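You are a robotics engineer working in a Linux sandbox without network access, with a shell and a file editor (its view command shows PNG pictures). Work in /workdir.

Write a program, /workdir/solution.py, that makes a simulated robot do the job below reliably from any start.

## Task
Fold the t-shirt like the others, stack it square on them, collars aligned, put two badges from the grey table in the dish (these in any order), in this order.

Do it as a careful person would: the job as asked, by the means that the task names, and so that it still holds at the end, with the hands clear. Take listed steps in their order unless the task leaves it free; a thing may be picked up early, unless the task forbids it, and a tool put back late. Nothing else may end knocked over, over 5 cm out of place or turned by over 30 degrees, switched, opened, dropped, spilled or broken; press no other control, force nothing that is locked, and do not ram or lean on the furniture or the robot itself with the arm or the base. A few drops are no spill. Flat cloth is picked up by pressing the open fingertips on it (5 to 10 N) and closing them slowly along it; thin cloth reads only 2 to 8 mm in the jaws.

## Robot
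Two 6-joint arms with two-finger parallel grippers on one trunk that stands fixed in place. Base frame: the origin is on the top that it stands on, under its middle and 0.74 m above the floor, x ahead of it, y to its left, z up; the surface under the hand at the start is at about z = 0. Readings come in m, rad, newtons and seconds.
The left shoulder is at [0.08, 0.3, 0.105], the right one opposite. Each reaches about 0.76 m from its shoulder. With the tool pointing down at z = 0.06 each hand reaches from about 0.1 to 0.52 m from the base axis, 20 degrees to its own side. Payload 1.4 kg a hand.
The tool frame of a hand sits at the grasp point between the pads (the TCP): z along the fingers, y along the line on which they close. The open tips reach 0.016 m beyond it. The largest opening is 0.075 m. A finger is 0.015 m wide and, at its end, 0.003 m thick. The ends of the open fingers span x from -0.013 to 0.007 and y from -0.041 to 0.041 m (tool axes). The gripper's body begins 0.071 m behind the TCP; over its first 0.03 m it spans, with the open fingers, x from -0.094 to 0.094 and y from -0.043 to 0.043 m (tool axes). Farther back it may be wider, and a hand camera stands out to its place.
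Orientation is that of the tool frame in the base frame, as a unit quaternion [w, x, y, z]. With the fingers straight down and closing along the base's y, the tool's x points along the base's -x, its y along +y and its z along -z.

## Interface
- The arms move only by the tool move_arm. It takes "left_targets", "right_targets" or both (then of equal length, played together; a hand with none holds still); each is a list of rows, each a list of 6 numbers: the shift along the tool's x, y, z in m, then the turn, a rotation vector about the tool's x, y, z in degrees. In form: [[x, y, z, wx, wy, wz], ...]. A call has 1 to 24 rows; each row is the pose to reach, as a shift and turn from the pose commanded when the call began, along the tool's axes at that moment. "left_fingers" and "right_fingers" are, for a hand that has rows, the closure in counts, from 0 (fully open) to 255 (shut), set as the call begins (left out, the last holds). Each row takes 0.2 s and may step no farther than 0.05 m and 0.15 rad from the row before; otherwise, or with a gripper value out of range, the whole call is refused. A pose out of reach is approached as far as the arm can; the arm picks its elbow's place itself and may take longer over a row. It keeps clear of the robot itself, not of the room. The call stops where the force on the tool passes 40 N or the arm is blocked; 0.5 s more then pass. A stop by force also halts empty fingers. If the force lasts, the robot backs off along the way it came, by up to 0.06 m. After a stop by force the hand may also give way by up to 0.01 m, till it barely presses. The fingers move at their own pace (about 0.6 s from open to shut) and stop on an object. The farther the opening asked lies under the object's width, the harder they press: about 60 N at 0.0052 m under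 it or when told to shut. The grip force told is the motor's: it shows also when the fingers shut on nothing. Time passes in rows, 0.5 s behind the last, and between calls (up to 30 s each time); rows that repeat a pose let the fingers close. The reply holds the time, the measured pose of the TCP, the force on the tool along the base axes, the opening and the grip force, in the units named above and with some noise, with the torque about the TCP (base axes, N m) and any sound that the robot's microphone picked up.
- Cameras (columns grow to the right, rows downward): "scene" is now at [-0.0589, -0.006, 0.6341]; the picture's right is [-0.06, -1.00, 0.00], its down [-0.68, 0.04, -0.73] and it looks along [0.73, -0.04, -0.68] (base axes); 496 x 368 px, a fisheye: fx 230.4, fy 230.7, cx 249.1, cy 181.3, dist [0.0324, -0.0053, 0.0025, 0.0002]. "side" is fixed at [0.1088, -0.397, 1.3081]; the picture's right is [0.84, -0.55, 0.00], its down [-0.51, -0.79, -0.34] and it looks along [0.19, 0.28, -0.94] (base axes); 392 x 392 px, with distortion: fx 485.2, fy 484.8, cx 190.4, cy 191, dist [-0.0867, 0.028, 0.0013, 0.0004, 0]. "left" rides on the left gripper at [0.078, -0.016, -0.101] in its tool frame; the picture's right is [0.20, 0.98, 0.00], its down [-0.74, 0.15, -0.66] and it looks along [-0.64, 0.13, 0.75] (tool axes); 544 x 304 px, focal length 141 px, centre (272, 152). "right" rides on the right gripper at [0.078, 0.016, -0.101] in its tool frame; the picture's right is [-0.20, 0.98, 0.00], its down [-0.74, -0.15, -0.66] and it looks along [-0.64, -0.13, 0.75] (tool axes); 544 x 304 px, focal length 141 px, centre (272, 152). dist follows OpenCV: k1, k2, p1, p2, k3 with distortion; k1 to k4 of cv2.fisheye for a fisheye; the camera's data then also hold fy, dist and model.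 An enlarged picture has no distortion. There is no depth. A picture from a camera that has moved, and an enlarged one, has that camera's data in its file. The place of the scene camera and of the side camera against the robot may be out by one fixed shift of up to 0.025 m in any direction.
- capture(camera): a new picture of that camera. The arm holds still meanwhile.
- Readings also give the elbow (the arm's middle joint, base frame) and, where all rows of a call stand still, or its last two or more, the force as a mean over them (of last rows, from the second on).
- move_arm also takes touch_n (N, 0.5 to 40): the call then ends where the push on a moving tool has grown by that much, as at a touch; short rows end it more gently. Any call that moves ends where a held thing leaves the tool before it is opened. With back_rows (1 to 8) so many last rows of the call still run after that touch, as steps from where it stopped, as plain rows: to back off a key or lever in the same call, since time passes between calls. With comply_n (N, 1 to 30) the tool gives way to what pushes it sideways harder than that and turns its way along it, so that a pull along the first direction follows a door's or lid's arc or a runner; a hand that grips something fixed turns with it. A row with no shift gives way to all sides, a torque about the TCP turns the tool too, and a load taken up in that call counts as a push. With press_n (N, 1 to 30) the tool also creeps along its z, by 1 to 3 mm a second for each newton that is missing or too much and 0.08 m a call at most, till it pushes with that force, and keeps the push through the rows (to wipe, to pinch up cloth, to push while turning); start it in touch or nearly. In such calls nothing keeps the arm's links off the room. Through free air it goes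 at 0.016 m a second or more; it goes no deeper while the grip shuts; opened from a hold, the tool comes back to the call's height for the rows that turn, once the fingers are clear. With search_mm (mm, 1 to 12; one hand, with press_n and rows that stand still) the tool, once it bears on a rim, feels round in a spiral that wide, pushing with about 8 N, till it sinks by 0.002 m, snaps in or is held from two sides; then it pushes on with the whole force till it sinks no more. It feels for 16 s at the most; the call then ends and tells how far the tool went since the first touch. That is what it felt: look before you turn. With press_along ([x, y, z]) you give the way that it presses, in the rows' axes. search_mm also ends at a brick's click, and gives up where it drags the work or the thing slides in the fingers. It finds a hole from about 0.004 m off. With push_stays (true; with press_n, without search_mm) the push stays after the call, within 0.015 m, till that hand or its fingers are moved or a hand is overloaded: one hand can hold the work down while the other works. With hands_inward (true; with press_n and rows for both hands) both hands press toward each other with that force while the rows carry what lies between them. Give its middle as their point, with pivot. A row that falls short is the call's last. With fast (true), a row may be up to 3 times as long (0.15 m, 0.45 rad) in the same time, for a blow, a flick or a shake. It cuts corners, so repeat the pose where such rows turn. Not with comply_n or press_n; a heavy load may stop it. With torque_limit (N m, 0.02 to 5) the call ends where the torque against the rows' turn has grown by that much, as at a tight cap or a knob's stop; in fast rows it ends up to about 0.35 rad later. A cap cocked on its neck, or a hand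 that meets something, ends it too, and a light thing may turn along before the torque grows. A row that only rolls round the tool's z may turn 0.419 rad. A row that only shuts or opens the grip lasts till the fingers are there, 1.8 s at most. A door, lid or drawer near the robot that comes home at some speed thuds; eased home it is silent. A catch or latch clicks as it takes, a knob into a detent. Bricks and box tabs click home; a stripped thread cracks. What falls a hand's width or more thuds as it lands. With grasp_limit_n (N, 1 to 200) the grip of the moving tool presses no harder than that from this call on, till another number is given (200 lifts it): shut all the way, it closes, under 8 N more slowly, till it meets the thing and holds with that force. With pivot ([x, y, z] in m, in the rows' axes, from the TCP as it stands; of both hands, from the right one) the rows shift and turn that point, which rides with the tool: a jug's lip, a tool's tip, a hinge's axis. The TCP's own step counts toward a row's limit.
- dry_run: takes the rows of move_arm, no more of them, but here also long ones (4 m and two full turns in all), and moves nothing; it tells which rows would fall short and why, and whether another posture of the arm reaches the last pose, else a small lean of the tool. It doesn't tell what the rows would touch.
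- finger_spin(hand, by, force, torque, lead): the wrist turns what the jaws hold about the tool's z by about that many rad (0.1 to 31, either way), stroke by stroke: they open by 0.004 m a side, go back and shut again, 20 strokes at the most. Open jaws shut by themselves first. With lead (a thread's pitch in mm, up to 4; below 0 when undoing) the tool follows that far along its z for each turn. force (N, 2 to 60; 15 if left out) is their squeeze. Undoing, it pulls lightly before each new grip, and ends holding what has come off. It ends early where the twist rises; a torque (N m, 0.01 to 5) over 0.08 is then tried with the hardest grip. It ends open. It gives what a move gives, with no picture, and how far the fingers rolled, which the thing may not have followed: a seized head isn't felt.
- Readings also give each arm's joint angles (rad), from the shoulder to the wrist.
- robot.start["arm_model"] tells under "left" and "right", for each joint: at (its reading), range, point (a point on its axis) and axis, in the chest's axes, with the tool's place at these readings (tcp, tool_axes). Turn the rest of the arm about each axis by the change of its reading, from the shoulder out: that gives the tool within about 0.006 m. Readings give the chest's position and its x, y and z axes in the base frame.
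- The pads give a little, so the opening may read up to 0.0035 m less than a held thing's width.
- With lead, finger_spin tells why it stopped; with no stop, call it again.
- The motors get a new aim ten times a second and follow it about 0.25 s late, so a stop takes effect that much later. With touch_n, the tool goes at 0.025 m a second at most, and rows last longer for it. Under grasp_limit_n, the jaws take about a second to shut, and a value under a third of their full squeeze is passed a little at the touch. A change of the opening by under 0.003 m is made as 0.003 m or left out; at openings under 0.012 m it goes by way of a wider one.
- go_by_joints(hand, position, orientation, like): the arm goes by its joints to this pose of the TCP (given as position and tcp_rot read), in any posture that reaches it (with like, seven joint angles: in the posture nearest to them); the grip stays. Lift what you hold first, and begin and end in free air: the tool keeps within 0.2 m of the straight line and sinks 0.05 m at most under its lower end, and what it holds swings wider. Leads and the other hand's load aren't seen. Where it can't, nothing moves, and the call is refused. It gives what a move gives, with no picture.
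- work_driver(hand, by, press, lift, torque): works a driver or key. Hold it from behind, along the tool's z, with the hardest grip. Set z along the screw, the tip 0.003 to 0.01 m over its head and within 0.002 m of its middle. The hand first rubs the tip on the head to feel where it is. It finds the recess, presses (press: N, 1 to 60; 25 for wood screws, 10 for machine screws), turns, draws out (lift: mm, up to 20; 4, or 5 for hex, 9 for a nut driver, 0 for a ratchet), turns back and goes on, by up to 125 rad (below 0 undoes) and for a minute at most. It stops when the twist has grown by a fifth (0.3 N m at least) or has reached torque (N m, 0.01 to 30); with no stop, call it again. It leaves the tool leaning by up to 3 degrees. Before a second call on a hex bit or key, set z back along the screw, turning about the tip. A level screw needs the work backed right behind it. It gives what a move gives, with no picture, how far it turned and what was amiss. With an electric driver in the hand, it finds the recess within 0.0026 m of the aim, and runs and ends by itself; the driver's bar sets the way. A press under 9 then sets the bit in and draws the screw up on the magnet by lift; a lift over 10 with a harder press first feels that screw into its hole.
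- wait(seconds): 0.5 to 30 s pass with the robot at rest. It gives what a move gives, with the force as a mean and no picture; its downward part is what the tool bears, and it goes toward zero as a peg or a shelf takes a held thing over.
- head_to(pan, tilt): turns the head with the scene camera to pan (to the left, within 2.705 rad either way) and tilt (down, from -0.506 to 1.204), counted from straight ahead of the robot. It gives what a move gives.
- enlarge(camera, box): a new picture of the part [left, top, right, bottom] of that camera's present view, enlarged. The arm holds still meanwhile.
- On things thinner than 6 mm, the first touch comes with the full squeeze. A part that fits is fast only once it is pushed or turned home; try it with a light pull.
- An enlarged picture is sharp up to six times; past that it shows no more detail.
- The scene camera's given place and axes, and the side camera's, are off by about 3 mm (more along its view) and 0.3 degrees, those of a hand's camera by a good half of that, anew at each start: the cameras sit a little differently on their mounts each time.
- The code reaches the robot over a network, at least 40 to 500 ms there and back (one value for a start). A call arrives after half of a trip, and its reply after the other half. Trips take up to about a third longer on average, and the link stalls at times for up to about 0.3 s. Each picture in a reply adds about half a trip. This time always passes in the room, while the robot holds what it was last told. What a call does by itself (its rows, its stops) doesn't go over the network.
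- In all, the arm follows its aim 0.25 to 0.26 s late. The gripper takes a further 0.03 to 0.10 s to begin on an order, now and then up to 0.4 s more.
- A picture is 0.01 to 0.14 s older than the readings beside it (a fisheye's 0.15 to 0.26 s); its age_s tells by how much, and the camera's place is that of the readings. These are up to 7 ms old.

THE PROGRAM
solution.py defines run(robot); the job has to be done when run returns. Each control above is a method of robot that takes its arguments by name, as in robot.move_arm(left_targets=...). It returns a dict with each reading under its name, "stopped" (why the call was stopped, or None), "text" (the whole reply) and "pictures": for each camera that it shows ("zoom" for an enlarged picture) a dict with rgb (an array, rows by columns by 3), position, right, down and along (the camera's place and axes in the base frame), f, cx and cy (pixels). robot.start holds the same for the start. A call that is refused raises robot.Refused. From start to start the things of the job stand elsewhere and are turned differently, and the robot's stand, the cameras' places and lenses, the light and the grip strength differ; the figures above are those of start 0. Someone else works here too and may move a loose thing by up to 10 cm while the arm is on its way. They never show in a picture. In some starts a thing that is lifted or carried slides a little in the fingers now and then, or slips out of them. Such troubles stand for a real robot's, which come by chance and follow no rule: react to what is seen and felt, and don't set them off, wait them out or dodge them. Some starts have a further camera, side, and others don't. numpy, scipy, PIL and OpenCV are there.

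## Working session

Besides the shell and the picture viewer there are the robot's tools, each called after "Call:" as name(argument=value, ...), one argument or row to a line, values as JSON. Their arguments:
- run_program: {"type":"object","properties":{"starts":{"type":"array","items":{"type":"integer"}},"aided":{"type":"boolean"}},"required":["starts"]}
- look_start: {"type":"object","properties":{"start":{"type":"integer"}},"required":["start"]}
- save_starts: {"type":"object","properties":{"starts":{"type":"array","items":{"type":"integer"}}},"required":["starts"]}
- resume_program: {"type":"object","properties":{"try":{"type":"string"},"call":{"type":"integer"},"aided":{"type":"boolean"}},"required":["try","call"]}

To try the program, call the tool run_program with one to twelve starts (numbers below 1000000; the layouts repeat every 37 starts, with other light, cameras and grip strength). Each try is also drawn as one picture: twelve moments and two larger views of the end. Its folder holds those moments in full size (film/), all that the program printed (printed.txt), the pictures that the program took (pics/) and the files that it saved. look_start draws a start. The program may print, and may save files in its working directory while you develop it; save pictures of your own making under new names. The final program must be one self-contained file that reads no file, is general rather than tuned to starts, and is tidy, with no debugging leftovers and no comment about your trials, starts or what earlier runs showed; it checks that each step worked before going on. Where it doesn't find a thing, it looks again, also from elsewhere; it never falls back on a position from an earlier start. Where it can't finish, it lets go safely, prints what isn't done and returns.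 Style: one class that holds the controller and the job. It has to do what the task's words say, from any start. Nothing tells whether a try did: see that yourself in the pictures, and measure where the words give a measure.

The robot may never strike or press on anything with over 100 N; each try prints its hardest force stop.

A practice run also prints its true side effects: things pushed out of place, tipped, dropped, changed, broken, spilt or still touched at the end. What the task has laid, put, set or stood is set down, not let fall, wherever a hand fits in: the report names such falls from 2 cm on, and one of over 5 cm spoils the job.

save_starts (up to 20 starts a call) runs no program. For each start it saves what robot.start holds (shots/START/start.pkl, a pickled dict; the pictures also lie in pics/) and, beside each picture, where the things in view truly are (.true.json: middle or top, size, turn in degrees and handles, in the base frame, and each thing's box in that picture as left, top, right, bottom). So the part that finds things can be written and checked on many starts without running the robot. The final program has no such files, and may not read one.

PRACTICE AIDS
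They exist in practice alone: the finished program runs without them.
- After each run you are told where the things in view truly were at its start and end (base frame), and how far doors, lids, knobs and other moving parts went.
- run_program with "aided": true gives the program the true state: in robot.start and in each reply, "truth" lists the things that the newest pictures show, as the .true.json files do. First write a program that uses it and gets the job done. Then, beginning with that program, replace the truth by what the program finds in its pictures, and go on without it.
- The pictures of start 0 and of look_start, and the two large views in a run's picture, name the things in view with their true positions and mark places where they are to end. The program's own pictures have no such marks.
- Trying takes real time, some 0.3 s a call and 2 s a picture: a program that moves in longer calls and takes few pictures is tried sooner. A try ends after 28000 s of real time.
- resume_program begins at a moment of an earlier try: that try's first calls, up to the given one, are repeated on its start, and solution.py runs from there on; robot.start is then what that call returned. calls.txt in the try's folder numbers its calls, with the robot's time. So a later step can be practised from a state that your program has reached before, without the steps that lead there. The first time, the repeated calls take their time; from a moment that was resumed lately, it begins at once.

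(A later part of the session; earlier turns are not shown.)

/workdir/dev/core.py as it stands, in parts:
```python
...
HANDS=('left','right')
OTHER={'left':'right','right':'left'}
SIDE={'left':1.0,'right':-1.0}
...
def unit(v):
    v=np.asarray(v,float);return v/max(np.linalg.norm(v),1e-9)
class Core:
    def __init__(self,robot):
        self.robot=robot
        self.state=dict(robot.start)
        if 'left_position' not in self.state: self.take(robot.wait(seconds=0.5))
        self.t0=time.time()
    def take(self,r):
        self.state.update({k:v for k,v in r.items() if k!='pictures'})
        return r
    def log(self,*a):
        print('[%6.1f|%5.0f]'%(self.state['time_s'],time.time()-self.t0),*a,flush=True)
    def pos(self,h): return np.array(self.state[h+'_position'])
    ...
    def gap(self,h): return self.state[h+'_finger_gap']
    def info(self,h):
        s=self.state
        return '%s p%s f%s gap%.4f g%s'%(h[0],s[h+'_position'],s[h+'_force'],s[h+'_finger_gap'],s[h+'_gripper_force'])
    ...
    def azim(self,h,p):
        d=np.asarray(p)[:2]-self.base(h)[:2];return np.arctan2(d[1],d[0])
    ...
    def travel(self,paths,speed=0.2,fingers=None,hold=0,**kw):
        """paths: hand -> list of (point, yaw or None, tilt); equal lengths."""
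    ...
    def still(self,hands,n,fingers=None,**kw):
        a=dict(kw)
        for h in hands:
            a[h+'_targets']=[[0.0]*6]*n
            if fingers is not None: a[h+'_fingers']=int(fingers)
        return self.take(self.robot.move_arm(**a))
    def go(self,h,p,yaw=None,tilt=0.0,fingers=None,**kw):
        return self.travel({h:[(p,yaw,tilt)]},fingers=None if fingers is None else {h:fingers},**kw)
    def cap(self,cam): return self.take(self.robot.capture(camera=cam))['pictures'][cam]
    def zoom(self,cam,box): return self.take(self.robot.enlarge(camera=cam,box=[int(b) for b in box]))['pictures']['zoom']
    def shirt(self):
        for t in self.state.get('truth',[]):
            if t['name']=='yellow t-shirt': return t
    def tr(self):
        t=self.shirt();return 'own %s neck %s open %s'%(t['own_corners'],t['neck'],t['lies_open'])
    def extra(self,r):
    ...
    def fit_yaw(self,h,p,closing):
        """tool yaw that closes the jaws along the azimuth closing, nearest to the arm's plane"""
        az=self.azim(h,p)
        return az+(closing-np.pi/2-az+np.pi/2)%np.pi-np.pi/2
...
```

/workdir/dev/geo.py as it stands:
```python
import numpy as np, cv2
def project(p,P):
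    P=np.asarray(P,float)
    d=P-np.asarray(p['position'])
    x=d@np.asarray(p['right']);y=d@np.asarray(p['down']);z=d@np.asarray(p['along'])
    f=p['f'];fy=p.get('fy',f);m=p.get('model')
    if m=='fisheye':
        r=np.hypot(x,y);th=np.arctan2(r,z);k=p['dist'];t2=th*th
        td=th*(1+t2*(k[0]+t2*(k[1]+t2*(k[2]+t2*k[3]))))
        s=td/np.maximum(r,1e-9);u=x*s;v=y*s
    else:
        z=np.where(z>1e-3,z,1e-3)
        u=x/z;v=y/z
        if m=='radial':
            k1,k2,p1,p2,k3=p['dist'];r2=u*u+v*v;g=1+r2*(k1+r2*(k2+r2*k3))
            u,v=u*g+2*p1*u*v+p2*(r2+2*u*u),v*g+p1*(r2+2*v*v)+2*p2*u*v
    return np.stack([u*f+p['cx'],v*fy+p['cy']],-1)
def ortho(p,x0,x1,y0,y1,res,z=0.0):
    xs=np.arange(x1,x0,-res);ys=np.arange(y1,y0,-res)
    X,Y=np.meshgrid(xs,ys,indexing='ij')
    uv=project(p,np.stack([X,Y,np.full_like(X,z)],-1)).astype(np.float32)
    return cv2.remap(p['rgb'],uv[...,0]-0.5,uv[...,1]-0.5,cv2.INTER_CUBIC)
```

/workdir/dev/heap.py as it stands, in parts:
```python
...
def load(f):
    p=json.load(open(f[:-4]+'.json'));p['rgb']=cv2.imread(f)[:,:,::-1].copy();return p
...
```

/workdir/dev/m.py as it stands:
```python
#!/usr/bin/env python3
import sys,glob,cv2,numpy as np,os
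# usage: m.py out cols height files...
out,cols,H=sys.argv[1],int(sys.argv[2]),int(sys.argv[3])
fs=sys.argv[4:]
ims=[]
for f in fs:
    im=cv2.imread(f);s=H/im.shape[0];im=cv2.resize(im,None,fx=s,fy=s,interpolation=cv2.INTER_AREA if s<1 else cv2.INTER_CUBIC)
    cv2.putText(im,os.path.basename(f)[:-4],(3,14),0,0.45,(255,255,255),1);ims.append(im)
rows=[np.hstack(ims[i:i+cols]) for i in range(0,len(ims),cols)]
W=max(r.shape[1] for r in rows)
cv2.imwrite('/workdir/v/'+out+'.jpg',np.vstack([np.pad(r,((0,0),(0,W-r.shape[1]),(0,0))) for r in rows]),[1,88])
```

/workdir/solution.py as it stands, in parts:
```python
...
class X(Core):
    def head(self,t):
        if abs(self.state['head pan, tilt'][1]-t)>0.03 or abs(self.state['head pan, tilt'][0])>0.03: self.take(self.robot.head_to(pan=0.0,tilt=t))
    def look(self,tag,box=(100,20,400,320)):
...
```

```bash
cd /workdir; python3 - <<'E'
s=open('dev/core.py').read()
s=s.replace("""        print('[%6.1f|%5.0f]'%(self.state['time_s'],time.time()-self.t0),*a,flush=True)""","""        with open('log.txt','a') as f: print('[%6.1f|%5.0f]'%(self.state['time_s'],time.time()-self.t0),*a,file=f)""")
s=s.replace("        self.t0=time.time()\n","        self.t0=time.time();self.views={};self.n=0\n")
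s+='''
    def head(self,tilt,pan=0.0):
        now=self.state['head pan, tilt']
        if abs(now[1]-tilt)>0.03 or abs(now[0]-pan)>0.03: self.take(self.robot.head_to(pan=pan,tilt=tilt))
        if (pan,tilt) not in self.views: self.views[pan,tilt]=self.cap('scene')
        return self.views[pan,tilt]
    def view(self,pts,tilt,pan=0.0):
        uv=project(self.head(tilt,pan),pts)
        lo=np.clip(uv.min(0),0,[495,367]);hi=np.clip(uv.max(0),1,[496,368])
        return self.zoom('scene',[*lo,*hi])
    def keep(self,tag,pic):
        self.n+=1
        cv2.imwrite('k%02d_%s.png'%(self.n,tag),pic['rgb'][:,:,::-1])
        pickle.dump((dict(pic),dict(self.state)),open('k%02d_%s.pkl'%(self.n,tag),'wb'))
        self.log(tag,self.tr() if self.shirt() else '')
        return pic
    def look_air(self,tag,yc=0.0):
        return self.keep(tag,self.view([[0.4,yc+y,z] for y in(-0.25,0.25) for z in (0.03,0.72)],0.5))
    def look_table(self,tag,yc=0.0):
        return self.keep(tag,self.view([[x,yc+y,0] for y in(-0.33,0.33) for x in (0.08,0.62)],1.0))
'''
s=s.replace("class Core:",open('dev/geo.py').read().split('\n',1)[1]+"class Core:")
open('dev/core.py','w').write(s)
E
cat > dev/e3.py <<'E'
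class X(Core):
    def own(self): return np.array(self.shirt()['own_corners'])
    def held(self,h):
        if self.gap(h)<0.0003: raise StopIteration('empty '+h)
    def air(self,h,P,up=0.025,deep=0.01):
        P=np.array(P)+[0,0,up];az=self.azim(h,P);u=np.array([np.cos(az),np.sin(az),0])
        if P[2]<0.10: raise StopIteration('too low')
        t=1.4 if P[2]>0.14 else 1.2
        self.go(h,P-0.10*u,az,t,fingers=0,speed=0.24)
        self.keep('pre_'+h,self.cap(h))
        self.go(h,P+deep*u,az,t,speed=0.15)
        self.still([h],3,fingers=255);self.log('air',self.info(h));self.held(h)
    def hang(self,h,z=0.68):
        p=self.pos(h);q=np.array([0.37,0.04*SIDE[h],z])
        self.travel({h:[(np.r_[p[:2],max(p[2],0.2)],None,0),(q,self.azim(h,q),0)]},speed=0.24,hold=2)
        self.log(self.info(h))
    def ready(self,h):
        p=np.array([0.36,0.24*SIDE[h],0.2]);return (p,self.azim(h,p),1.0)
    def swap(self,h,z):
        """h has just taken the lower end; the other lets go"""
        o=OTHER[h];L=np.linalg.norm(self.pos(h)-self.pos(o))
        mid={k:np.array([0.42,SIDE[k]*L*0.4,0.45]) for k in HANDS}
        self.travel({k:[(mid[k],None,0)] for k in HANDS},speed=0.24)
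        self.look_air('level')
        self.still([o],1,fingers=0)
        q=np.array([0.37,0.04*SIDE[h],z]);back=mid[o]+[-0.04,0.1*SIDE[o],0.0]
        self.travel({h:[(mid[h]+[0,0,0.08],None,0),(q,self.azim(h,q),0)],o:[(back,None,0),self.ready(o)]},speed=0.24,hold=3)
        self.log(self.info(h));self.held(h)
    def spread(self,width,z,x=0.45):
        self.travel({h:[([x,SIDE[h]*width/2,z],0.0,0)] for h in HANDS},speed=0.2,hold=1)
        self.log(self.info('left'),self.info('right'))
    def lay(self,width,z,x0,x1):
        self.travel({h:[([x0,SIDE[h]*width/2,z],0.0,0),([max(x0-z*0.8,x1+0.03),SIDE[h]*width/2,0.08],0.0,0),([x1,SIDE[h]*width/2,0.035],0.0,0)] for h in HANDS},speed=0.2)
    def lowest(self,h):
        o=self.own();k=int(np.argmin(o[:,2]));L=np.linalg.norm(o[k]-self.pos(h));self.log('lowest',k,round(L,3),'dists',np.linalg.norm(o-self.pos(h),axis=1).round(3))
        return k,o[k],L
    def away(self):
        self.still(HANDS,2,fingers=120)
        self.travel({h:[(self.pos(h)+[0,0,0.1],None,0),([0.16,0.48*SIDE[h],0.2],0.8*SIDE[h],0)] for h in HANDS})
    def job(self,v):
        c=self
        c.travel({h:[([0.25,0.42*SIDE[h],0.2],0.0,0)] for h in HANDS},speed=0.24)
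        c.look_table('start')
        cen=np.array(c.shirt()['centre'])
        h='left' if cen[1]>0.05 else 'right';o=OTHER[h]
        c.travel({h:[([*cen[:2],0.13],c.azim(h,cen),0),([*cen[:2],0.055],c.azim(h,cen),0)]},fingers={h:80})
        c.still([h],3,fingers=255);c.log(c.info(h));c.held(h)
        c.hang(h,0.55);c.look_air('hang1');k,P,L=c.lowest(h)
        c.air(o,P);c.swap(o,0.69);h,o=o,h
        c.look_air('hang2');k2,P,L=c.lowest(h)
        c.air(o,P);L=np.linalg.norm(c.pos(h)-c.pos(o))
        if v==0:
            c.spread(L,0.42);c.look_air('diag')
            c.spread(L,0.36,0.55)
            c.lay(L,0.36,0.55,0.18);c.look_table('laid');c.keep('side',c.cap('side'))
            c.away();c.look_table('free')
        else:
            if k2<2: c.swap(o,0.62);h,o=o,h;k=k2
            else:
                c.swap(h,0.62)
            c.look_air('hang3');c.lowest(h)
            c.keep('side',c.cap('side'))
            P=c.own()[1-k]
            c.air(o,P,up=0.015,deep=0.015);L=np.linalg.norm(c.pos(h)-c.pos(o));c.log('L',L)
            c.spread(0.28,0.48);c.look_air('hem')
            c.spread(0.28,0.46,0.57)
            c.lay(0.28,0.46,0.57,0.13);c.look_table('laid')
            c.away();c.look_table('free');c.keep('side',c.cap('side'))
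def run(robot):
    c=X(robot)
    v=int(round(abs(robot.start['head pan, tilt'][0])*1000))%2
    c.log('variant',v)
    try: c.job(v)
    except StopIteration as e: c.log('gave up',e)
E
cat dev/core.py dev/e3.py > solution.py; for i in 6 12 34 33 9 2 20 27; do python3 -c "
import pickle;print($i,int(round(abs(pickle.load(open('shots/$i/start.pkl','rb'))['head pan, tilt'][0])*1000))%2)"; done
```

```text
6 0
12 1
34 1
33 1
9 1
2 0
20 0
27 1
```

Call:
run_program(
  starts=[6,12,34,33,9,20],
  aided=true,
)

```text
start 6: the program ran to its end; ended at 59 s after 33 calls; force stops 1, the hardest at 40 N; side effects: none; picture: runs/008_start6/film.png
truly, at the start (base frame, m): yellow t-shirt middle [0.263, -0.038, 0.022], its own corners (two of the hem, then the upper outer ends) [[0.316, -0.019, 0.003], [0.259, -0.043, 0.002], [0.236, 0.027, 0.001], [0.297, -0.156, 0.002]], the middle of its top edge [0.214, -0.069, 0.002], 22% lying open; badge middle [0.416, -0.609, 0.008], turned 145.0 degrees; badge dish top [0.145, -0.516, 0.004], turned -31.0 degrees; badge middle [0.42, -0.301, 0.008], turned -175.0 degrees; folded yellow t-shirt middle [0.315, 0.256, 0.052], turned 114.0 degrees; dish middle [0.145, -0.516, 0.015], turned -31.0 degrees; folded yellow t-shirt middle [0.312, 0.254, 0.031], turned 115.0 degrees; folded yellow t-shirt middle [0.315, 0.26, 0.01], turned 112.0 degrees; fire extinguisher middle [0.801, 0.459, 0.07], turned 0.0 degrees
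truly, at the end (base frame, m): yellow t-shirt middle [0.34, -0.018, 0.02], its own corners (two of the hem, then the upper outer ends) [[0.442, -0.068, 0.002], [0.261, -0.149, 0.007], [0.412, -0.138, 0.001], [0.253, 0.167, 0.081]], the middle of its top edge [0.352, 0.108, 0.001], 33% lying open; badge middle [0.416, -0.609, 0.008], turned 145.0 degrees; badge dish top [0.145, -0.516, 0.004], turned -31.0 degrees; badge middle [0.42, -0.301, 0.008], turned -175.0 degrees; dish middle [0.145, -0.516, 0.015], turned -31.0 degrees; folded yellow t-shirt middle [0.314, 0.256, 0.052], turned 113.0 degrees; folded yellow t-shirt middle [0.311, 0.254, 0.031], turned 114.0 degrees; folded yellow t-shirt middle [0.314, 0.26, 0.01], turned 111.0 degrees

start 12: the program ran to its end; ended at 79 s after 43 calls; force stops 1, the hardest at 40 N; side effects: none; picture: runs/008_start12/film.png
truly, at the start (base frame, m): yellow t-shirt middle [0.301, -0.118, 0.022], its own corners (two of the hem, then the upper outer ends) [[0.356, -0.109, 0.003], [0.296, -0.122, 0.002], [0.286, -0.049, 0.001], [0.312, -0.24, 0.002]], the middle of its top edge [0.247, -0.139, 0.002], 22% lying open; badge middle [0.528, -0.241, 0.008], turned 14.0 degrees; badge dish top [0.079, -0.559, 0.004], turned 53.0 degrees; badge middle [0.442, -0.646, 0.008], turned 17.0 degrees; folded yellow t-shirt middle [0.309, 0.256, 0.052], turned 106.0 degrees; folded yellow t-shirt middle [0.304, 0.249, 0.031], turned 107.0 degrees; folded yellow t-shirt middle [0.307, 0.254, 0.01], turned 104.0 degrees; dish middle [0.079, -0.559, 0.015], turned 53.0 degrees
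truly, at the end (base frame, m): yellow t-shirt middle [0.253, 0.04, 0.01], its own corners (two of the hem, then the upper outer ends) [[0.255, 0.064, 0.006], [0.132, -0.152, 0.002], [0.439, -0.088, 0.004], [0.248, 0.138, 0.001]], the middle of its top edge [0.37, 0.159, 0.002], 52% lying open; badge middle [0.528, -0.241, 0.008], turned 14.0 degrees; badge dish top [0.079, -0.559, 0.004], turned 53.0 degrees; badge middle [0.442, -0.646, 0.008], turned 17.0 degrees; dish middle [0.079, -0.559, 0.015], turned 53.0 degrees; folded yellow t-shirt middle [0.309, 0.256, 0.052], turned 106.0 degrees; folded yellow t-shirt middle [0.304, 0.249, 0.031], turned 107.0 degrees; folded yellow t-shirt middle [0.307, 0.254, 0.01], turned 104.0 degrees

start 34: the program ran to its end; ended at 70 s after 43 calls; force stops 0; side effects: none; picture: runs/008_start34/film.png
truly, at the start (base frame, m): yellow t-shirt middle [0.311, -0.186, 0.022], its own corners (two of the hem, then the upper outer ends) [[0.364, -0.17, 0.003], [0.306, -0.191, 0.002], [0.287, -0.12, 0.001], [0.338, -0.306, 0.002]], the middle of its top edge [0.26, -0.214, 0.002], 22% lying open; badge middle [0.397, -0.503, 0.008], turned 148.0 degrees; badge dish top [0.072, -0.529, 0.004], turned 22.0 degrees; badge middle [0.393, -0.348, 0.008], turned 13.0 degrees; dish middle [0.072, -0.529, 0.015], turned 22.0 degrees; folded yellow t-shirt middle [0.264, 0.234, 0.052], turned 90.0 degrees; folded yellow t-shirt middle [0.256, 0.229, 0.031], turned 91.0 degrees; folded yellow t-shirt middle [0.264, 0.237, 0.01], turned 89.0 degrees; fire extinguisher middle [0.801, 0.359, 0.07], turned 0.0 degrees
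truly, at the end (base frame, m): yellow t-shirt middle [0.266, -0.009, 0.02], its own corners (two of the hem, then the upper outer ends) [[0.131, 0.145, 0.002], [0.363, 0.062, 0.004], [0.141, -0.167, 0.016], [0.351, 0.056, 0.001]], the middle of its top edge [0.224, -0.107, 0.002], 27% lying open; badge middle [0.397, -0.503, 0.008], turned 148.0 degrees; badge dish top [0.072, -0.529, 0.004], turned 22.0 degrees; badge middle [0.393, -0.348, 0.008], turned 13.0 degrees; folded yellow t-shirt middle [0.271, 0.246, 0.052], turned 78.0 degrees; folded yellow t-shirt middle [0.259, 0.236, 0.031], turned 88.0 degrees; dish middle [0.072, -0.529, 0.015], turned 22.0 degrees; folded yellow t-shirt middle [0.265, 0.243, 0.01], turned 86.0 degrees

start 33: the program ran to its end; ended at 73 s after 43 calls; force stops 0; side effects: none; picture: runs/008_start33/film.png
truly, at the start (base frame, m): yellow t-shirt middle [0.404, -0.077, 0.022], its own corners (two of the hem, then the upper outer ends) [[0.46, -0.073, 0.003], [0.398, -0.081, 0.002], [0.396, -0.007, 0.001], [0.404, -0.2, 0.002]], the middle of its top edge [0.349, -0.093, 0.002], 22% lying open; badge middle [0.437, -0.516, 0.008], turned 126.0 degrees; badge dish top [0.015, -0.509, 0.004], turned -115.0 degrees; badge middle [0.219, -0.372, 0.008], turned -90.0 degrees; folded yellow t-shirt middle [0.305, 0.247, 0.052], turned 116.0 degrees; folded yellow t-shirt middle [0.303, 0.244, 0.031], turned 118.0 degrees; folded yellow t-shirt middle [0.305, 0.253, 0.01], turned 115.0 degrees; dish middle [0.015, -0.509, 0.015], turned -115.0 degrees
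truly, at the end (base frame, m): yellow t-shirt middle [0.207, 0.067, 0.027], its own corners (two of the hem, then the upper outer ends) [[0.191, 0.091, 0.041], [0.17, -0.098, 0.002], [0.271, 0.048, 0.016], [0.226, 0.166, 0.076]], the middle of its top edge [0.201, 0.157, 0.019], 20% lying open; badge middle [0.437, -0.516, 0.008], turned 126.0 degrees; badge dish top [0.015, -0.509, 0.004], turned -115.0 degrees; badge middle [0.219, -0.372, 0.008], turned -90.0 degrees; dish middle [0.015, -0.509, 0.015], turned -115.0 degrees; folded yellow t-shirt middle [0.305, 0.247, 0.052], turned 116.0 degrees; folded yellow t-shirt middle [0.303, 0.244, 0.031], turned 118.0 degrees; folded yellow t-shirt middle [0.305, 0.253, 0.01], turned 115.0 degrees

start 9: the program ran to its end; ended at 79 s after 43 calls; force stops 0; side effects: none; picture: runs/008_start9/film.png
truly, at the start (base frame, m): yellow t-shirt middle [0.399, -0.103, 0.022], its own corners (two of the hem, then the upper outer ends) [[0.452, -0.084, 0.003], [0.395, -0.108, 0.002], [0.372, -0.038, 0.001], [0.432, -0.221, 0.002]], the middle of its top edge [0.35, -0.133, 0.002], 22% lying open; badge middle [0.154, -0.676, 0.008], turned 17.0 degrees; badge dish top [0.039, -0.483, 0.004], turned 168.0 degrees; badge middle [0.428, -0.451, 0.008], turned -17.0 degrees; folded yellow t-shirt middle [0.4, 0.265, 0.052], turned 58.0 degrees; folded yellow t-shirt middle [0.395, 0.26, 0.031], turned 59.0 degrees; folded yellow t-shirt middle [0.403, 0.262, 0.01], turned 57.0 degrees; dish middle [0.039, -0.483, 0.015], turned 168.0 degrees
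truly, at the end (base frame, m): yellow t-shirt middle [0.199, 0.033, 0.022], its own corners (two of the hem, then the upper outer ends) [[0.152, 0.136, 0.01], [0.109, -0.131, 0.008], [0.145, -0.124, 0.033], [0.102, 0.15, 0.017]], the middle of its top edge [0.27, 0.079, 0.011], 26% lying open; badge middle [0.154, -0.676, 0.008], turned 17.0 degrees; badge dish top [0.039, -0.483, 0.004], turned 168.0 degrees; badge middle [0.428, -0.451, 0.008], turned -17.0 degrees; dish middle [0.039, -0.483, 0.015], turned 168.0 degrees; folded yellow t-shirt middle [0.4, 0.265, 0.052], turned 58.0 degrees; folded yellow t-shirt middle [0.395, 0.26, 0.031], turned 59.0 degrees; folded yellow t-shirt middle [0.403, 0.262, 0.01], turned 57.0 degrees

start 20: the program ran to its end; ended at 63 s after 33 calls; force stops 1, the hardest at 56 N; side effects: none; picture: runs/008_start20/film.png
truly, at the start (base frame, m): yellow t-shirt middle [0.289, -0.139, 0.022], its own corners (two of the hem, then the upper outer ends) [[0.34, -0.116, 0.003], [0.285, -0.145, 0.002], [0.257, -0.077, 0.001], [0.332, -0.254, 0.002]], the middle of its top edge [0.243, -0.174, 0.002], 22% lying open; badge middle [0.285, -0.534, 0.008], turned -165.0 degrees; badge dish top [0.104, -0.546, 0.004], turned -5.0 degrees; badge middle [0.455, -0.304, 0.008], turned -90.0 degrees; dish middle [0.104, -0.546, 0.015], turned -5.0 degrees; folded yellow t-shirt middle [0.292, 0.211, 0.052], turned 90.0 degrees; folded yellow t-shirt middle [0.284, 0.205, 0.031], turned 92.0 degrees; folded yellow t-shirt middle [0.292, 0.213, 0.01], turned 89.0 degrees; fire extinguisher middle [0.751, 0.409, 0.07], turned 0.0 degrees
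truly, at the end (base frame, m): yellow t-shirt middle [0.303, -0.039, 0.028], its own corners (two of the hem, then the upper outer ends) [[0.446, -0.047, 0.002], [0.243, -0.22, 0.012], [0.263, -0.206, 0.025], [0.263, 0.204, 0.063]], the middle of its top edge [0.256, -0.027, 0.013], 35% lying open; badge middle [0.285, -0.534, 0.008], turned -165.0 degrees; badge dish top [0.104, -0.546, 0.004], turned -5.0 degrees; badge middle [0.455, -0.304, 0.008], turned -90.0 degrees; dish middle [0.104, -0.546, 0.015], turned -5.0 degrees; folded yellow t-shirt middle [0.292, 0.212, 0.052], turned 90.0 degrees; folded yellow t-shirt middle [0.284, 0.206, 0.031], turned 91.0 degrees; folded yellow t-shirt middle [0.292, 0.214, 0.01], turned 89.0 degrees
```

```bash
cd /workdir; for d in runs/008*; do echo $d; grep -v 'own \[' $d/log.txt | cut -c1-200; done; ls runs/008_start6
```

```text
runs/008_start12
[   0.0|    0] variant 1
[   9.6|   28] r p[0.3023, -0.1173, 0.0546] f[0.2, 0.0, 0.3] gap0.0034 g59.6
[  14.9|   63] r p[0.3689, -0.0418, 0.5486] f[-1.0, -1.7, -5.1] gap0.0034 g59.3
[  16.4|   77] lowest 3 0.349 dists [0.289 0.18  0.204 0.349]
[  26.2|  137] air l p[0.3631, -0.0641, 0.2266] f[0.1, -0.4, 0.3] gap0.0023 g59.3
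[  34.7|  205] l p[0.3714, 0.04, 0.6898] f[-1.7, 1.6, -3.9] gap0.0023 g58.8
[  34.7|  208] lowest 1 0.414 dists [0.271 0.414 0.301 0.027]
[  45.2|  268] air r p[0.3322, 0.0401, 0.3052] f[0.4, 0.3, 0.8] gap0.0019 g18.9
[  54.1|  329] r p[0.3705, -0.0401, 0.6188] f[1.3, -0.6, 1.5] gap0.0019 g18.4
[  54.1|  331] lowest 3 0.436 dists [0.244 0.03  0.262 0.436]
[  61.3|  369] air l p[0.3656, -0.0508, 0.3922] f[-2.0, 2.5, -0.1] gap0.0034 g59.5
[  61.3|  369] L 0.22671482086533298
[  63.9|  389] l p[0.4476, 0.1376, 0.4791] f[-1.5, -2.7, -3.5] gap0.0034 g58.9 r p[0.449, -0.1347, 0.486] f[-3.7, 2.2, -7.0] gap0.0019 g18.3
[  65.9|  402] l p[0.5695, 0.1398, 0.4626] f[-5.0, -1.1, -6.0] gap0.0034 g59.2 r p[0.5664, -0.1408, 0.4575] f[-5.8, 2.3, -7.1] gap0.0019 g18.6
[  74.5|  465] UNREACHABLE right [ 0.149 -0.303  0.167] -0.42
[  78.6|  478] stopped: stopped in row 17 (left hand): the force on the tool passed its limit at 40 N (the readings are from after the stop); the commanded pose is now the measured one
runs/008_start20
[   0.0|    0] variant 0
[   9.4|   39] r p[0.2878, -0.1388, 0.0557] f[-1.9, -1.0, -0.6] gap0.0058 g37.9
[  14.8|  106] r p[0.369, -0.0393, 0.5438] f[2.8, 0.5, 3.6] gap0.0055 g36.7
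[  16.4|  123] lowest 3 0.309 dists [0.176 0.096 0.157 0.309]
[  26.7|  189] air l p[0.3911, -0.0682, 0.2611] f[0.2, -0.6, 0.1] gap0.0029 g49.9
[  35.1|  263] l p[0.3715, 0.0401, 0.687] f[0.1, 0.1, -3.2] gap0.0029 g49.7
[  35.1|  266] lowest 1 0.432 dists [0.266 0.432 0.399 0.024]
[  45.6|  331] air r p[0.4544, 0.0038, 0.2916] f[-2.7, -1.6, -1.0] gap0.0052 g5.8
[  49.2|  364] l p[0.4519, 0.1969, 0.4262] f[-1.3, -1.4, 0.8] gap0.0029 g50.3 r p[0.448, -0.1992, 0.4186] f[0.2, 3.4, -2.7] gap0.0038 g50.5
[  51.4|  380] l p[0.5476, 0.2021, 0.3583] f[2.3, -3.5, 3.3] gap0.0029 g50.2 r p[0.5486, -0.2009, 0.3615] f[-6.0, 1.5, -7.0] gap0.0038 g50.1
[  55.6|  414] stopped: stopped in row 18 (left hand): the force on the tool passed its limit at 56 N (the readings are from after the stop); the commanded pose is now the measured one
[  62.6|  459] stopped: stopped in row 11 (left hand): the arm was blocked; the commanded pose is now the measured one
runs/008_start33
[   0.0|    0] variant 1
[   9.7|   33] r p[0.4032, -0.0788, 0.0546] f[-3.8, -1.8, 0.2] gap0.0037 g55.6
[  14.5|   69] r p[0.3726, -0.0401, 0.5444] f[1.7, 1.3, 3.9] gap0.0037 g55.3
[  16.0|   82] lowest 3 0.332 dists [0.256 0.139 0.166 0.332]
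[  24.3|  133] air l p[0.3482, -0.0363, 0.2389] f[0.2, 0.0, 0.8] gap0.0032 g44.9
[  32.8|  203] l p[0.3687, 0.0417, 0.6887] f[-0.9, 1.6, -4.5] gap0.0032 g45.5
[  32.8|  206] lowest 1 0.427 dists [0.278 0.427 0.361 0.02 ]
[  40.1|  254] air r p[0.3466, 0.0048, 0.2907] f[-1.4, -0.6, -0.3] gap0.0022 g54.8
[  48.9|  313] r p[0.371, -0.0438, 0.6187] f[-0.3, -1.5, 0.6] gap0.0020 g55.1
[  48.9|  315] lowest 3 0.386 dists [0.161 0.026 0.285 0.386]
[  56.0|  362] air l p[0.4101, -0.0712, 0.4767] f[-2.6, 2.8, -5.1] gap0.0085 g51.6
[  56.0|  362] L 0.14953056543730445
[  58.3|  393] l p[0.4382, 0.1121, 0.4823] f[2.2, -15.5, 3.7] gap0.0083 g51.1 r p[0.4398, -0.1106, 0.4893] f[0.4, 14.6, 2.3] gap0.0024 g55.4
[  60.2|  409] l p[0.5582, 0.1326, 0.4574] f[-4.2, -21.3, -3.5] gap0.0080 g49.4 r p[0.5595, -0.1332, 0.456] f[-4.6, 20.8, -4.5] gap0.0024 g55.0
[  72.5|  527] stopped: stopped in row 14 (left hand): the arm was blocked (forearm on something outside); the commanded pose is now the measured one
runs/008_start34
[   0.0|    0] variant 1
[   1.7|    1] stopped: stopped in row 5 (left hand): the arm was blocked (forearm on something outside); the commanded pose is now the measured one
[   8.1|   33] r p[0.3099, -0.1824, 0.0568] f[0.0, 0.5, -0.3] gap0.0047 g59.0
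[  13.1|   74] r p[0.3675, -0.0421, 0.5434] f[-0.3, -2.5, -2.6] gap0.0046 g59.0
[  14.5|   83] lowest 3 0.315 dists [0.191 0.105 0.165 0.315]
[  25.8|  156] air l p[0.3961, -0.0617, 0.254] f[-0.7, 0.5, -0.2] gap0.0041 g14.8
[  33.1|  222] l p[0.367, 0.0377, 0.6898] f[1.7, -0.4, 2.2] gap0.0041 g14.5
[  33.1|  224] lowest 1 0.415 dists [0.259 0.415 0.389 0.018]
[  39.3|  266] air r p[0.4341, 0.0283, 0.3091] f[0.0, -0.6, -1.0] gap0.0023 g59.8
[  47.5|  329] r p[0.3692, -0.0392, 0.6187] f[1.8, 0.3, 3.5] gap0.0023 g58.9
[  47.5|  331] lowest 0 0.334 dists [0.334 0.215 0.03  0.274]
[  49.4|  343] stopped: stopped in row 5 (left hand): the arm was blocked (forearm on something outside); the commanded pose is now the measured one
[  53.4|  371] air l p[0.4025, 0.011, 0.3053] f[-1.4, 1.6, -0.9] gap0.0014 g59.1
[  53.4|  371] L 0.317157768310978
[  56.1|  392] l p[0.4491, 0.1428, 0.4785] f[-1.5, 0.5, -5.8] gap0.0014 g58.6 r p[0.4511, -0.1398, 0.4841] f[-3.4, -0.9, -5.9] gap0.0023 g59.2
[  57.9|  402] l p[0.5683, 0.1377, 0.4599] f[3.9, -1.8, 4.4] gap0.0014 g59.1 r p[0.5666, -0.1379, 0.4575] f[3.5, 1.9, 4.1] gap0.0023 g58.5
[  65.7|  463] UNREACHABLE left [0.145 0.287 0.164] 0.36
[  69.4|  476] stopped: stopped in row 16 (left hand): the arm was blocked (forearm on something outside); the commanded pose is now the measured one
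runs/008_start6
[   0.0|    0] variant 0
[   9.7|   32] r p[0.262, -0.0363, 0.0578] f[-1.4, -2.8, 0.2] gap0.0052 g58.9
[  14.8|   71] r p[0.3725, -0.0441, 0.5439] f[-1.3, -0.5, -4.6] gap0.0052 g59.1
[  16.4|   86] lowest 3 0.316 dists [0.182 0.096 0.141 0.316]
[  26.3|  152] air l p[0.373, -0.0493, 0.2529] f[0.2, 0.5, 0.9] gap0.0022 g59.0
[  34.4|  225] l p[0.3742, 0.0424, 0.6892] f[1.3, -0.6, 3.3] gap0.0022 g59.3
[  34.4|  228] lowest 1 0.367 dists [0.236 0.367 0.253 0.019]
[  41.1|  267] air r p[0.374, 0.0623, 0.3522] f[-0.9, -0.6, -0.4] gap0.0330 g58.4
[  44.8|  298] l p[0.4488, 0.1573, 0.4292] f[-0.7, -5.5, 1.2] gap0.0022 g58.9 r p[0.4494, -0.1633, 0.4196] f[-1.8, 3.7, -2.4] gap0.0328 g57.1
[  46.9|  315] l p[0.5476, 0.1667, 0.3595] f[-0.5, -5.9, 2.0] gap0.0022 g59.0 r p[0.5455, -0.1658, 0.3606] f[-1.0, 6.5, 1.1] gap0.0328 g58.0
[  51.0|  348] stopped: stopped in row 17 (left hand): the force on the tool passed its limit at 40 N (the readings are from after the stop); the commanded pose is now the measured one
[  58.1|  390] stopped: stopped in row 12 (left hand): the arm was blocked; the commanded pose is now the measured one
runs/008_start9
[   0.0|    0] variant 1
[   8.9|   39] r p[0.3937, -0.1019, 0.057] f[0.7, 0.1, 1.0] gap0.0048 g52.2
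[  14.2|   80] r p[0.3707, -0.0402, 0.5461] f[-1.5, -1.6, -4.5] gap0.0048 g51.9
[  15.6|   90] lowest 3 0.312 dists [0.194 0.107 0.16  0.312]
[  27.9|  170] air l p[0.3859, -0.0674, 0.2635] f[-0.2, -0.1, 0.2] gap0.0037 g17.5
[  35.6|  240] l p[0.3699, 0.041, 0.6896] f[-0.5, 1.2, -4.4] gap0.0033 g17.8
[  35.6|  242] lowest 1 0.416 dists [0.258 0.416 0.382 0.023]
[  45.1|  308] air r p[0.448, 0.03, 0.3085] f[-0.6, -0.6, -0.4] gap0.0056 g5.9
[  54.0|  384] r p[0.3696, -0.0403, 0.6178] f[0.6, 0.3, 2.4] gap0.0052 g5.6
[  54.0|  386] lowest 3 0.248 dists [0.177 0.018 0.022 0.248]
[  61.6|  441] air l p[0.3951, -0.0392, 0.4564] f[0.3, 0.0, 2.2] gap0.0078 g30.7
[  61.6|  441] L 0.1633062766705555
[  64.4|  470] l p[0.4474, 0.1335, 0.4787] f[-1.2, -4.6, 0.0] gap0.0070 g26.7 r p[0.4474, -0.1308, 0.4848] f[-1.1, 3.6, -2.5] gap0.0037 g52.2
[  66.2|  486] l p[0.5664, 0.1408, 0.4549] f[-5.3, -3.6, -6.8] gap0.0067 g25.9 r p[0.5668, -0.1403, 0.4619] f[-0.8, 4.8, 1.2] gap0.0037 g52.5
[  78.4|  558] stopped: stopped in row 17 (left hand): the arm was blocked; the commanded pose is now the measured one
calls.txt
film
film.png
k01_start.pkl
k01_start.png
k02_hang1.pkl
k02_hang1.png
k03_pre_left.pkl
k03_pre_left.png
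k04_level.pkl
k04_level.png
k05_hang2.pkl
k05_hang2.png
k06_pre_right.pkl
k06_pre_right.png
k07_diag.pkl
k07_diag.png
k08_laid.pkl
k08_laid.png
k09_side.pkl
k09_side.png
k10_free.pkl
k10_free.png
log.txt
pics
printed.txt
solution.py
```

```bash
cd /workdir; R=runs/008_start; dev/m.py a 6 330 $(ls ${R}12/k*.png | grep -v 'pre_\|start.png\|side') $(ls ${R}20/k*.png | grep -v 'pre_\|start.png\|side\|free') $(ls ${R}34/k*.png | grep -v 'pre_\|start.png\|side'); grep 'own \[' ${R}12/log.txt | tail -7;  grep 'own \[' ${R}20/log.txt | tail -5
```

```text
[  54.1|  331] hang3 own [[0.353, -0.038, 0.375], [0.381, -0.046, 0.591], [0.389, -0.096, 0.364], [0.366, 0.043, 0.191]] neck [0.468, -0.108, 0.275] open 0.12
[  54.1|  333] side own [[0.353, -0.037, 0.374], [0.381, -0.046, 0.591], [0.391, -0.094, 0.363], [0.365, 0.054, 0.193]] neck [0.47, -0.103, 0.274] open 0.13
[  56.7|  345] pre_left own [[0.352, -0.038, 0.375], [0.381, -0.046, 0.591], [0.391, -0.095, 0.363], [0.362, 0.047, 0.192]] neck [0.469, -0.103, 0.274] open 0.13
[  63.9|  392] hem own [[0.469, 0.073, 0.348], [0.448, -0.143, 0.468], [0.443, -0.109, 0.243], [0.46, 0.096, 0.283]] neck [0.505, 0.122, 0.244] open 0.12
[  72.8|  454] laid own [[0.256, 0.065, 0.007], [0.15, -0.143, 0.044], [0.439, -0.088, 0.004], [0.248, 0.138, 0.001]] neck [0.37, 0.159, 0.002] open 0.48
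[  78.6|  479] free own [[0.255, 0.064, 0.006], [0.132, -0.152, 0.002], [0.439, -0.088, 0.004], [0.248, 0.138, 0.001]] neck [0.37, 0.159, 0.002] open 0.52
[  78.6|  480] side own [[0.255, 0.064, 0.006], [0.132, -0.152, 0.002], [0.439, -0.088, 0.004], [0.248, 0.138, 0.001]] neck [0.37, 0.159, 0.002] open 0.52
[  37.4|  281] pre_right own [[0.342, 0.058, 0.424], [0.445, -0.009, 0.264], [0.377, -0.001, 0.291], [0.387, 0.022, 0.691]] neck [0.344, -0.04, 0.516] open 0.13
[  49.2|  367] diag own [[0.483, -0.039, 0.248], [0.461, -0.195, 0.386], [0.457, -0.19, 0.423], [0.464, 0.19, 0.409]] neck [0.413, -0.035, 0.449] open 0.21
[  57.2|  430] laid own [[0.445, -0.048, 0.002], [0.226, -0.188, 0.024], [0.253, -0.188, 0.049], [0.258, 0.204, 0.062]] neck [0.261, -0.029, 0.054] open 0.33
[  57.2|  434] side own [[0.445, -0.048, 0.002], [0.226, -0.188, 0.024], [0.253, -0.188, 0.049], [0.258, 0.204, 0.062]] neck [0.261, -0.029, 0.054] open 0.33
[  62.6|  461] free own [[0.446, -0.047, 0.002], [0.243, -0.22, 0.012], [0.263, -0.206, 0.025], [0.263, 0.204, 0.063]] neck [0.256, -0.027, 0.013] open 0.35
```

View /workdir/v/a.jpg

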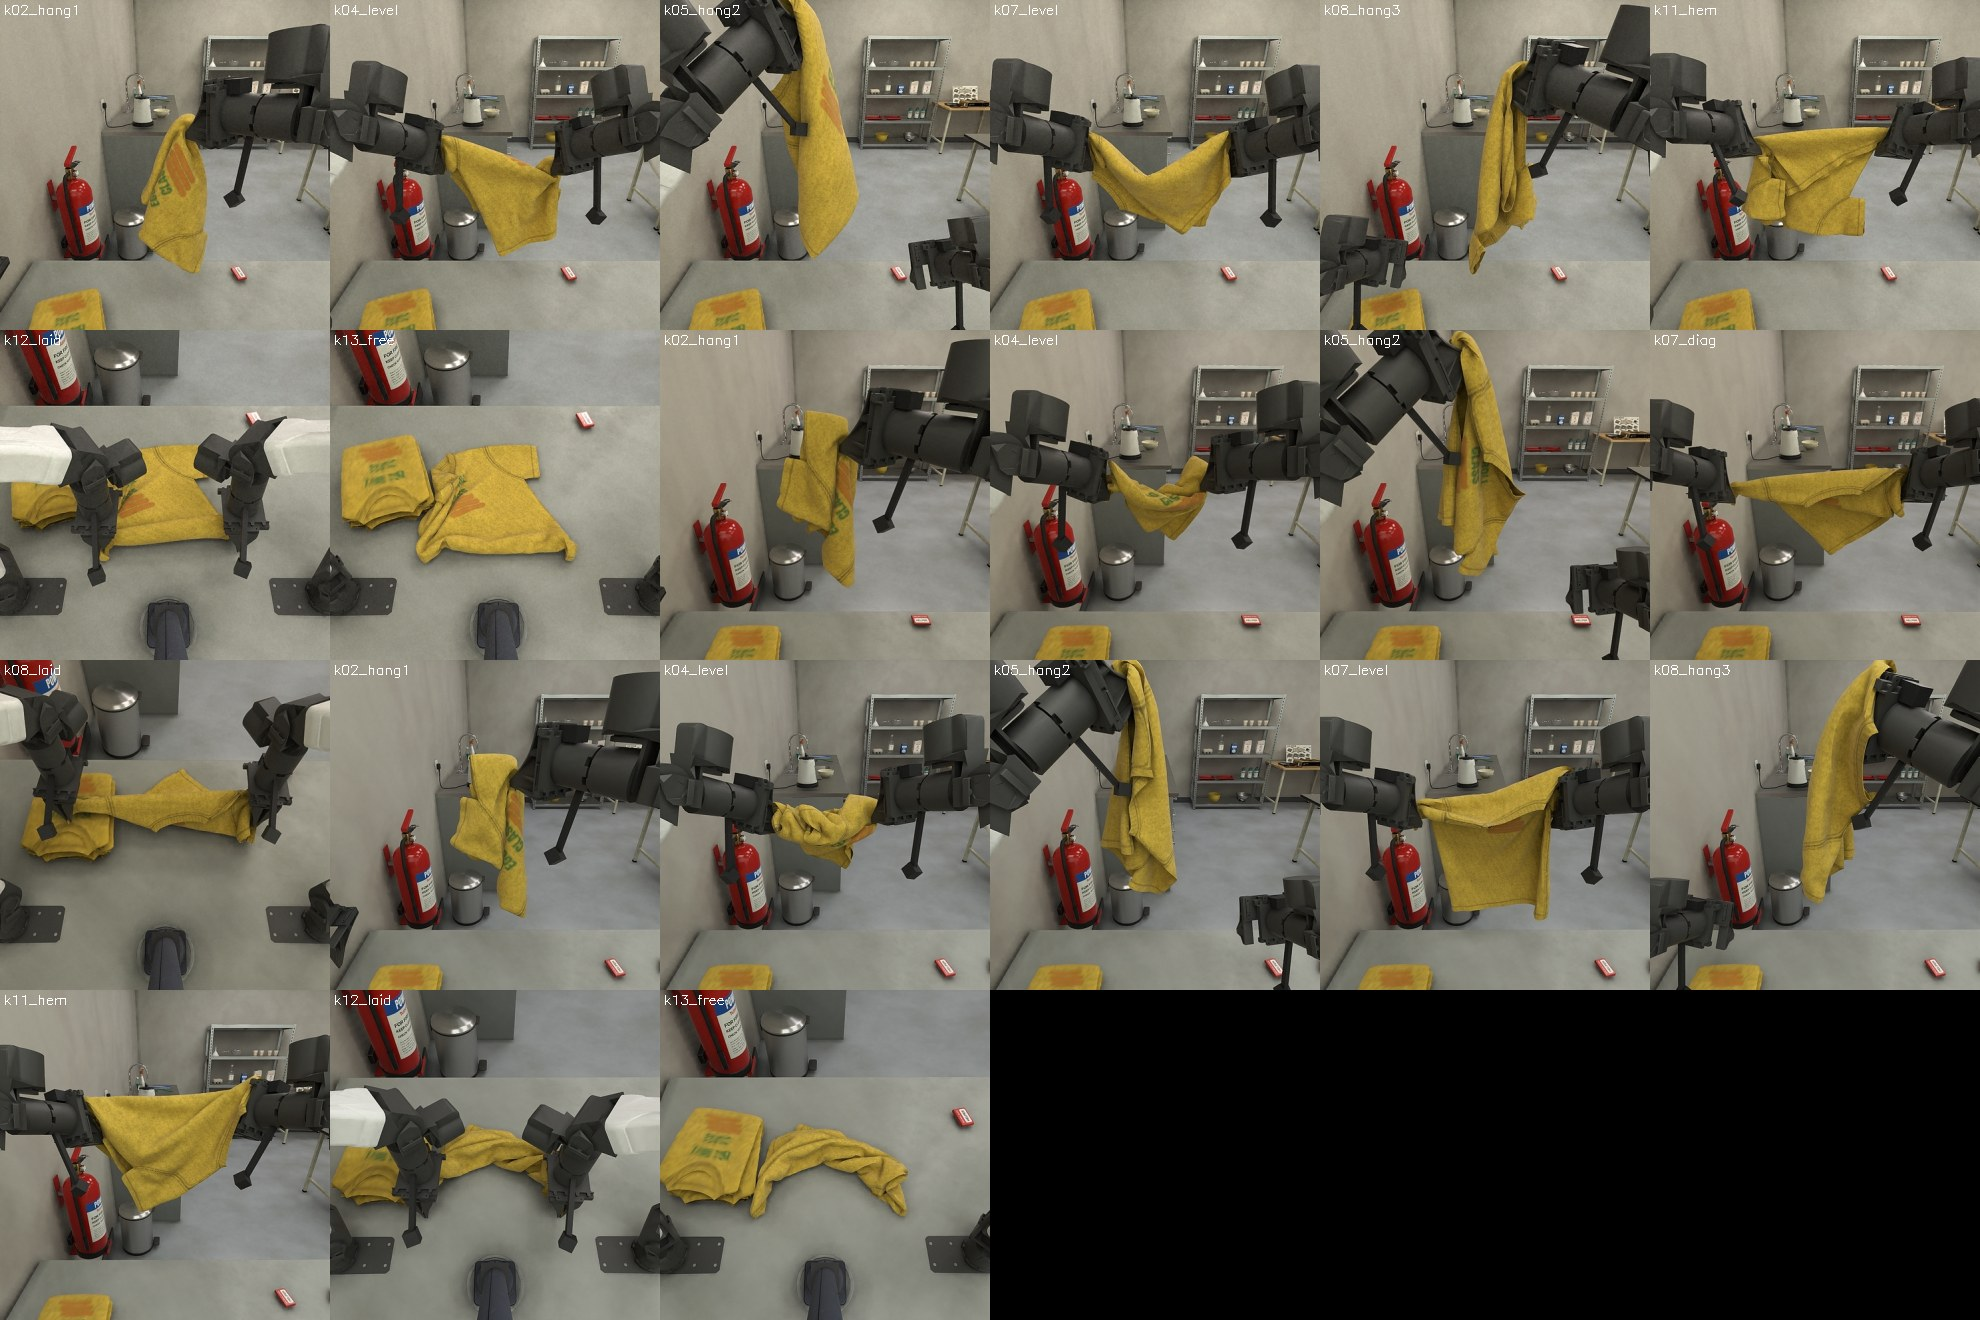

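```bash
cd /workdir; sed -n 18,30p runs/008_start34/calls.txt; grep level runs/008_start34/log.txt
cat >> dev/core.py <<'E'
    def own(self): return np.array(self.shirt()['own_corners'])
    def held(self,*hs):
        for h in hs:
            if self.gap(h)<0.0003: raise StopIteration('empty '+h)
    def pinch2(self,pts,opening=0.035,force=6,z0=0.09,mode='press',table=0.0):
        """pts: hand -> (xy, closing azimuth)"""
        f=int(255*(1-opening/0.075));hs=list(pts)
        yaw={h:self.fit_yaw(h,pts[h][0],pts[h][1]) for h in hs}
        self.travel({h:[([*pts[h][0],table+z0],yaw[h],0)] for h in hs},fingers={h:f for h in hs},speed=0.24)
        self.travel({h:[([*pts[h][0],table+0.026],yaw[h],0)] for h in hs},speed=0.15)
        self.still(hs,5,press_n=force);self.log('pressed',*[self.info(h) for h in hs])
        if mode=='press': self.still(hs,2,fingers=255,press_n=force)
        else: self.still(hs,2,fingers=255)
        self.log('pinched',*[self.info(h) for h in hs])
    def pair(self,pts,yc,width,yaw=0.0,**kw):
        return self.travel({h:[([x,yc+SIDE[h]*width/2,z],yaw,0) for x,z in pts] for h in HANDS},**kw)
    def rest(self,h):
        return (np.array([0.17,0.36*SIDE[h],0.22]),0.3*SIDE[h],0.3)
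    def away(self,opening=0.03):
        self.still(HANDS,1,fingers=int(255*(1-opening/0.075)))
        self.travel({h:[(np.r_[self.pos(h)[:2],0.16],None,0),self.rest(h)] for h in HANDS},speed=0.24)
E
cat > dev/e4.py <<'E'
def run(robot):
    c=Core(robot);yc=-0.14
    L=np.linalg.norm(c.pos('left')-c.pos('right'));c.log(L,c.info('left'),c.info('right'))
    c.pair([(0.45,0.40)],yc,0.35,hold=1);c.log(c.info('left'),c.info('right'));c.look_air('ss',yc)
    c.pair([(0.50,0.33),(0.47,0.25),(0.30,0.08),(0.2,0.035)],yc,0.35);c.look_table('laid',yc)
    c.away();c.look_table('free',yc);c.keep('side',c.cap('side'))
    o=c.own();a,b=(o[0],o[1]) if o[0][1]>o[1][1] else (o[1],o[0])
    e=unit((a-b)[:2]);n=np.array([-e[1],e[0]]);n*=np.sign(n@(np.array(c.shirt()['neck'])-a)[:2])
    az=np.arctan2(e[1],e[0])
    c.pinch2({'left':(a[:2]-0.025*e+0.02*n,az),'right':(b[:2]+0.025*e+0.02*n,az)})
    c.keep('L',c.cap('left'));c.keep('R',c.cap('right'))
    c.held('left','right')
    W=np.linalg.norm(c.pos('left')-c.pos('right'))
    c.pair([(0.42,0.12),(0.35,0.42)],yc,W,hold=2);c.log(W,c.info('left'),c.info('right'));c.look_air('hh',yc)
    c.pair([(0.52,0.39),(0.49,0.31),(0.25,0.08),(0.17,0.03)],yc,W);c.look_table('laid',yc)
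    c.away();c.look_table('free',yc);c.keep('side',c.cap('side'))
E
cat dev/core.py dev/e4.py > solution.py
```

```text
18 33.1 s move_arm
19 33.2 s enlarge
20 35.0 s move_arm
21 35.0 s capture
22 36.5 s move_arm
23 39.3 s move_arm
24 42.2 s move_arm
25 42.3 s enlarge
26 43.5 s move_arm
27 47.5 s move_arm
28 47.5 s enlarge
29 47.6 s capture
30 49.4 s move_arm
[  27.9|  181] level own [[0.496, -0.054, 0.287], [0.433, 0.009, 0.461], [0.399, 0.052, 0.487], [0.418, 0.115, 0.433]] neck [0.452, 0.07, 0.47] open 0.18
[  42.2|  293] level own [[0.437, 0.092, 0.196], [0.368, -0.14, 0.228], [0.39, -0.161, 0.454], [0.424, 0.148, 0.44]] neck [0.367, -0.054, 0.485] open 0.18
```

Call:
resume_program(
  try="runs/008_start34",
  call=24,
  aided=true,
)

```text
start 34: the program crashed; ended at 64 s after 17 calls; force stops 0; side effects: class shirt is still touched; picture: runs/009_start34/film.png
truly, at the start (base frame, m): yellow t-shirt middle [0.311, -0.186, 0.022], its own corners (two of the hem, then the upper outer ends) [[0.364, -0.17, 0.003], [0.306, -0.191, 0.002], [0.287, -0.12, 0.001], [0.338, -0.306, 0.002]], the middle of its top edge [0.26, -0.214, 0.002], 22% lying open; badge middle [0.397, -0.503, 0.008], turned 148.0 degrees; badge dish top [0.072, -0.529, 0.004], turned 22.0 degrees; badge middle [0.393, -0.348, 0.008], turned 13.0 degrees; dish middle [0.072, -0.529, 0.015], turned 22.0 degrees; folded yellow t-shirt middle [0.264, 0.234, 0.052], turned 90.0 degrees; folded yellow t-shirt middle [0.256, 0.229, 0.031], turned 91.0 degrees; folded yellow t-shirt middle [0.264, 0.237, 0.01], turned 89.0 degrees; fire extinguisher middle [0.801, 0.359, 0.07], turned 0.0 degrees
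truly, at the end (base frame, m): yellow t-shirt middle [0.348, -0.171, 0.009], its own corners (two of the hem, then the upper outer ends) [[0.534, -0.019, 0.002], [0.532, -0.306, 0.009], [0.245, -0.331, 0.022], [0.196, 0.035, 0.009]], the middle of its top edge [0.246, -0.211, 0.002], 68% lying open; badge middle [0.397, -0.503, 0.008], turned 148.0 degrees; badge dish top [0.072, -0.529, 0.004], turned 22.0 degrees; badge middle [0.393, -0.348, 0.008], turned 13.0 degrees; folded yellow t-shirt middle [0.256, 0.229, 0.031], turned 91.0 degrees; folded yellow t-shirt middle [0.264, 0.237, 0.01], turned 89.0 degrees; folded yellow t-shirt middle [0.264, 0.234, 0.052], turned 90.0 degrees
Traceback (most recent call last):
  File "solution.py", line 222, in run
    c.held('left','right')
    ~~~~~~^^^^^^^^^^^^^^^^
  File "solution.py", line 193, in held
    if self.gap(h)<0.0003: raise StopIteration('empty '+h)
                           ^^^^^^^^^^^^^^^^^^^^^^^^^^^^^^^
StopIteration: empty left
```

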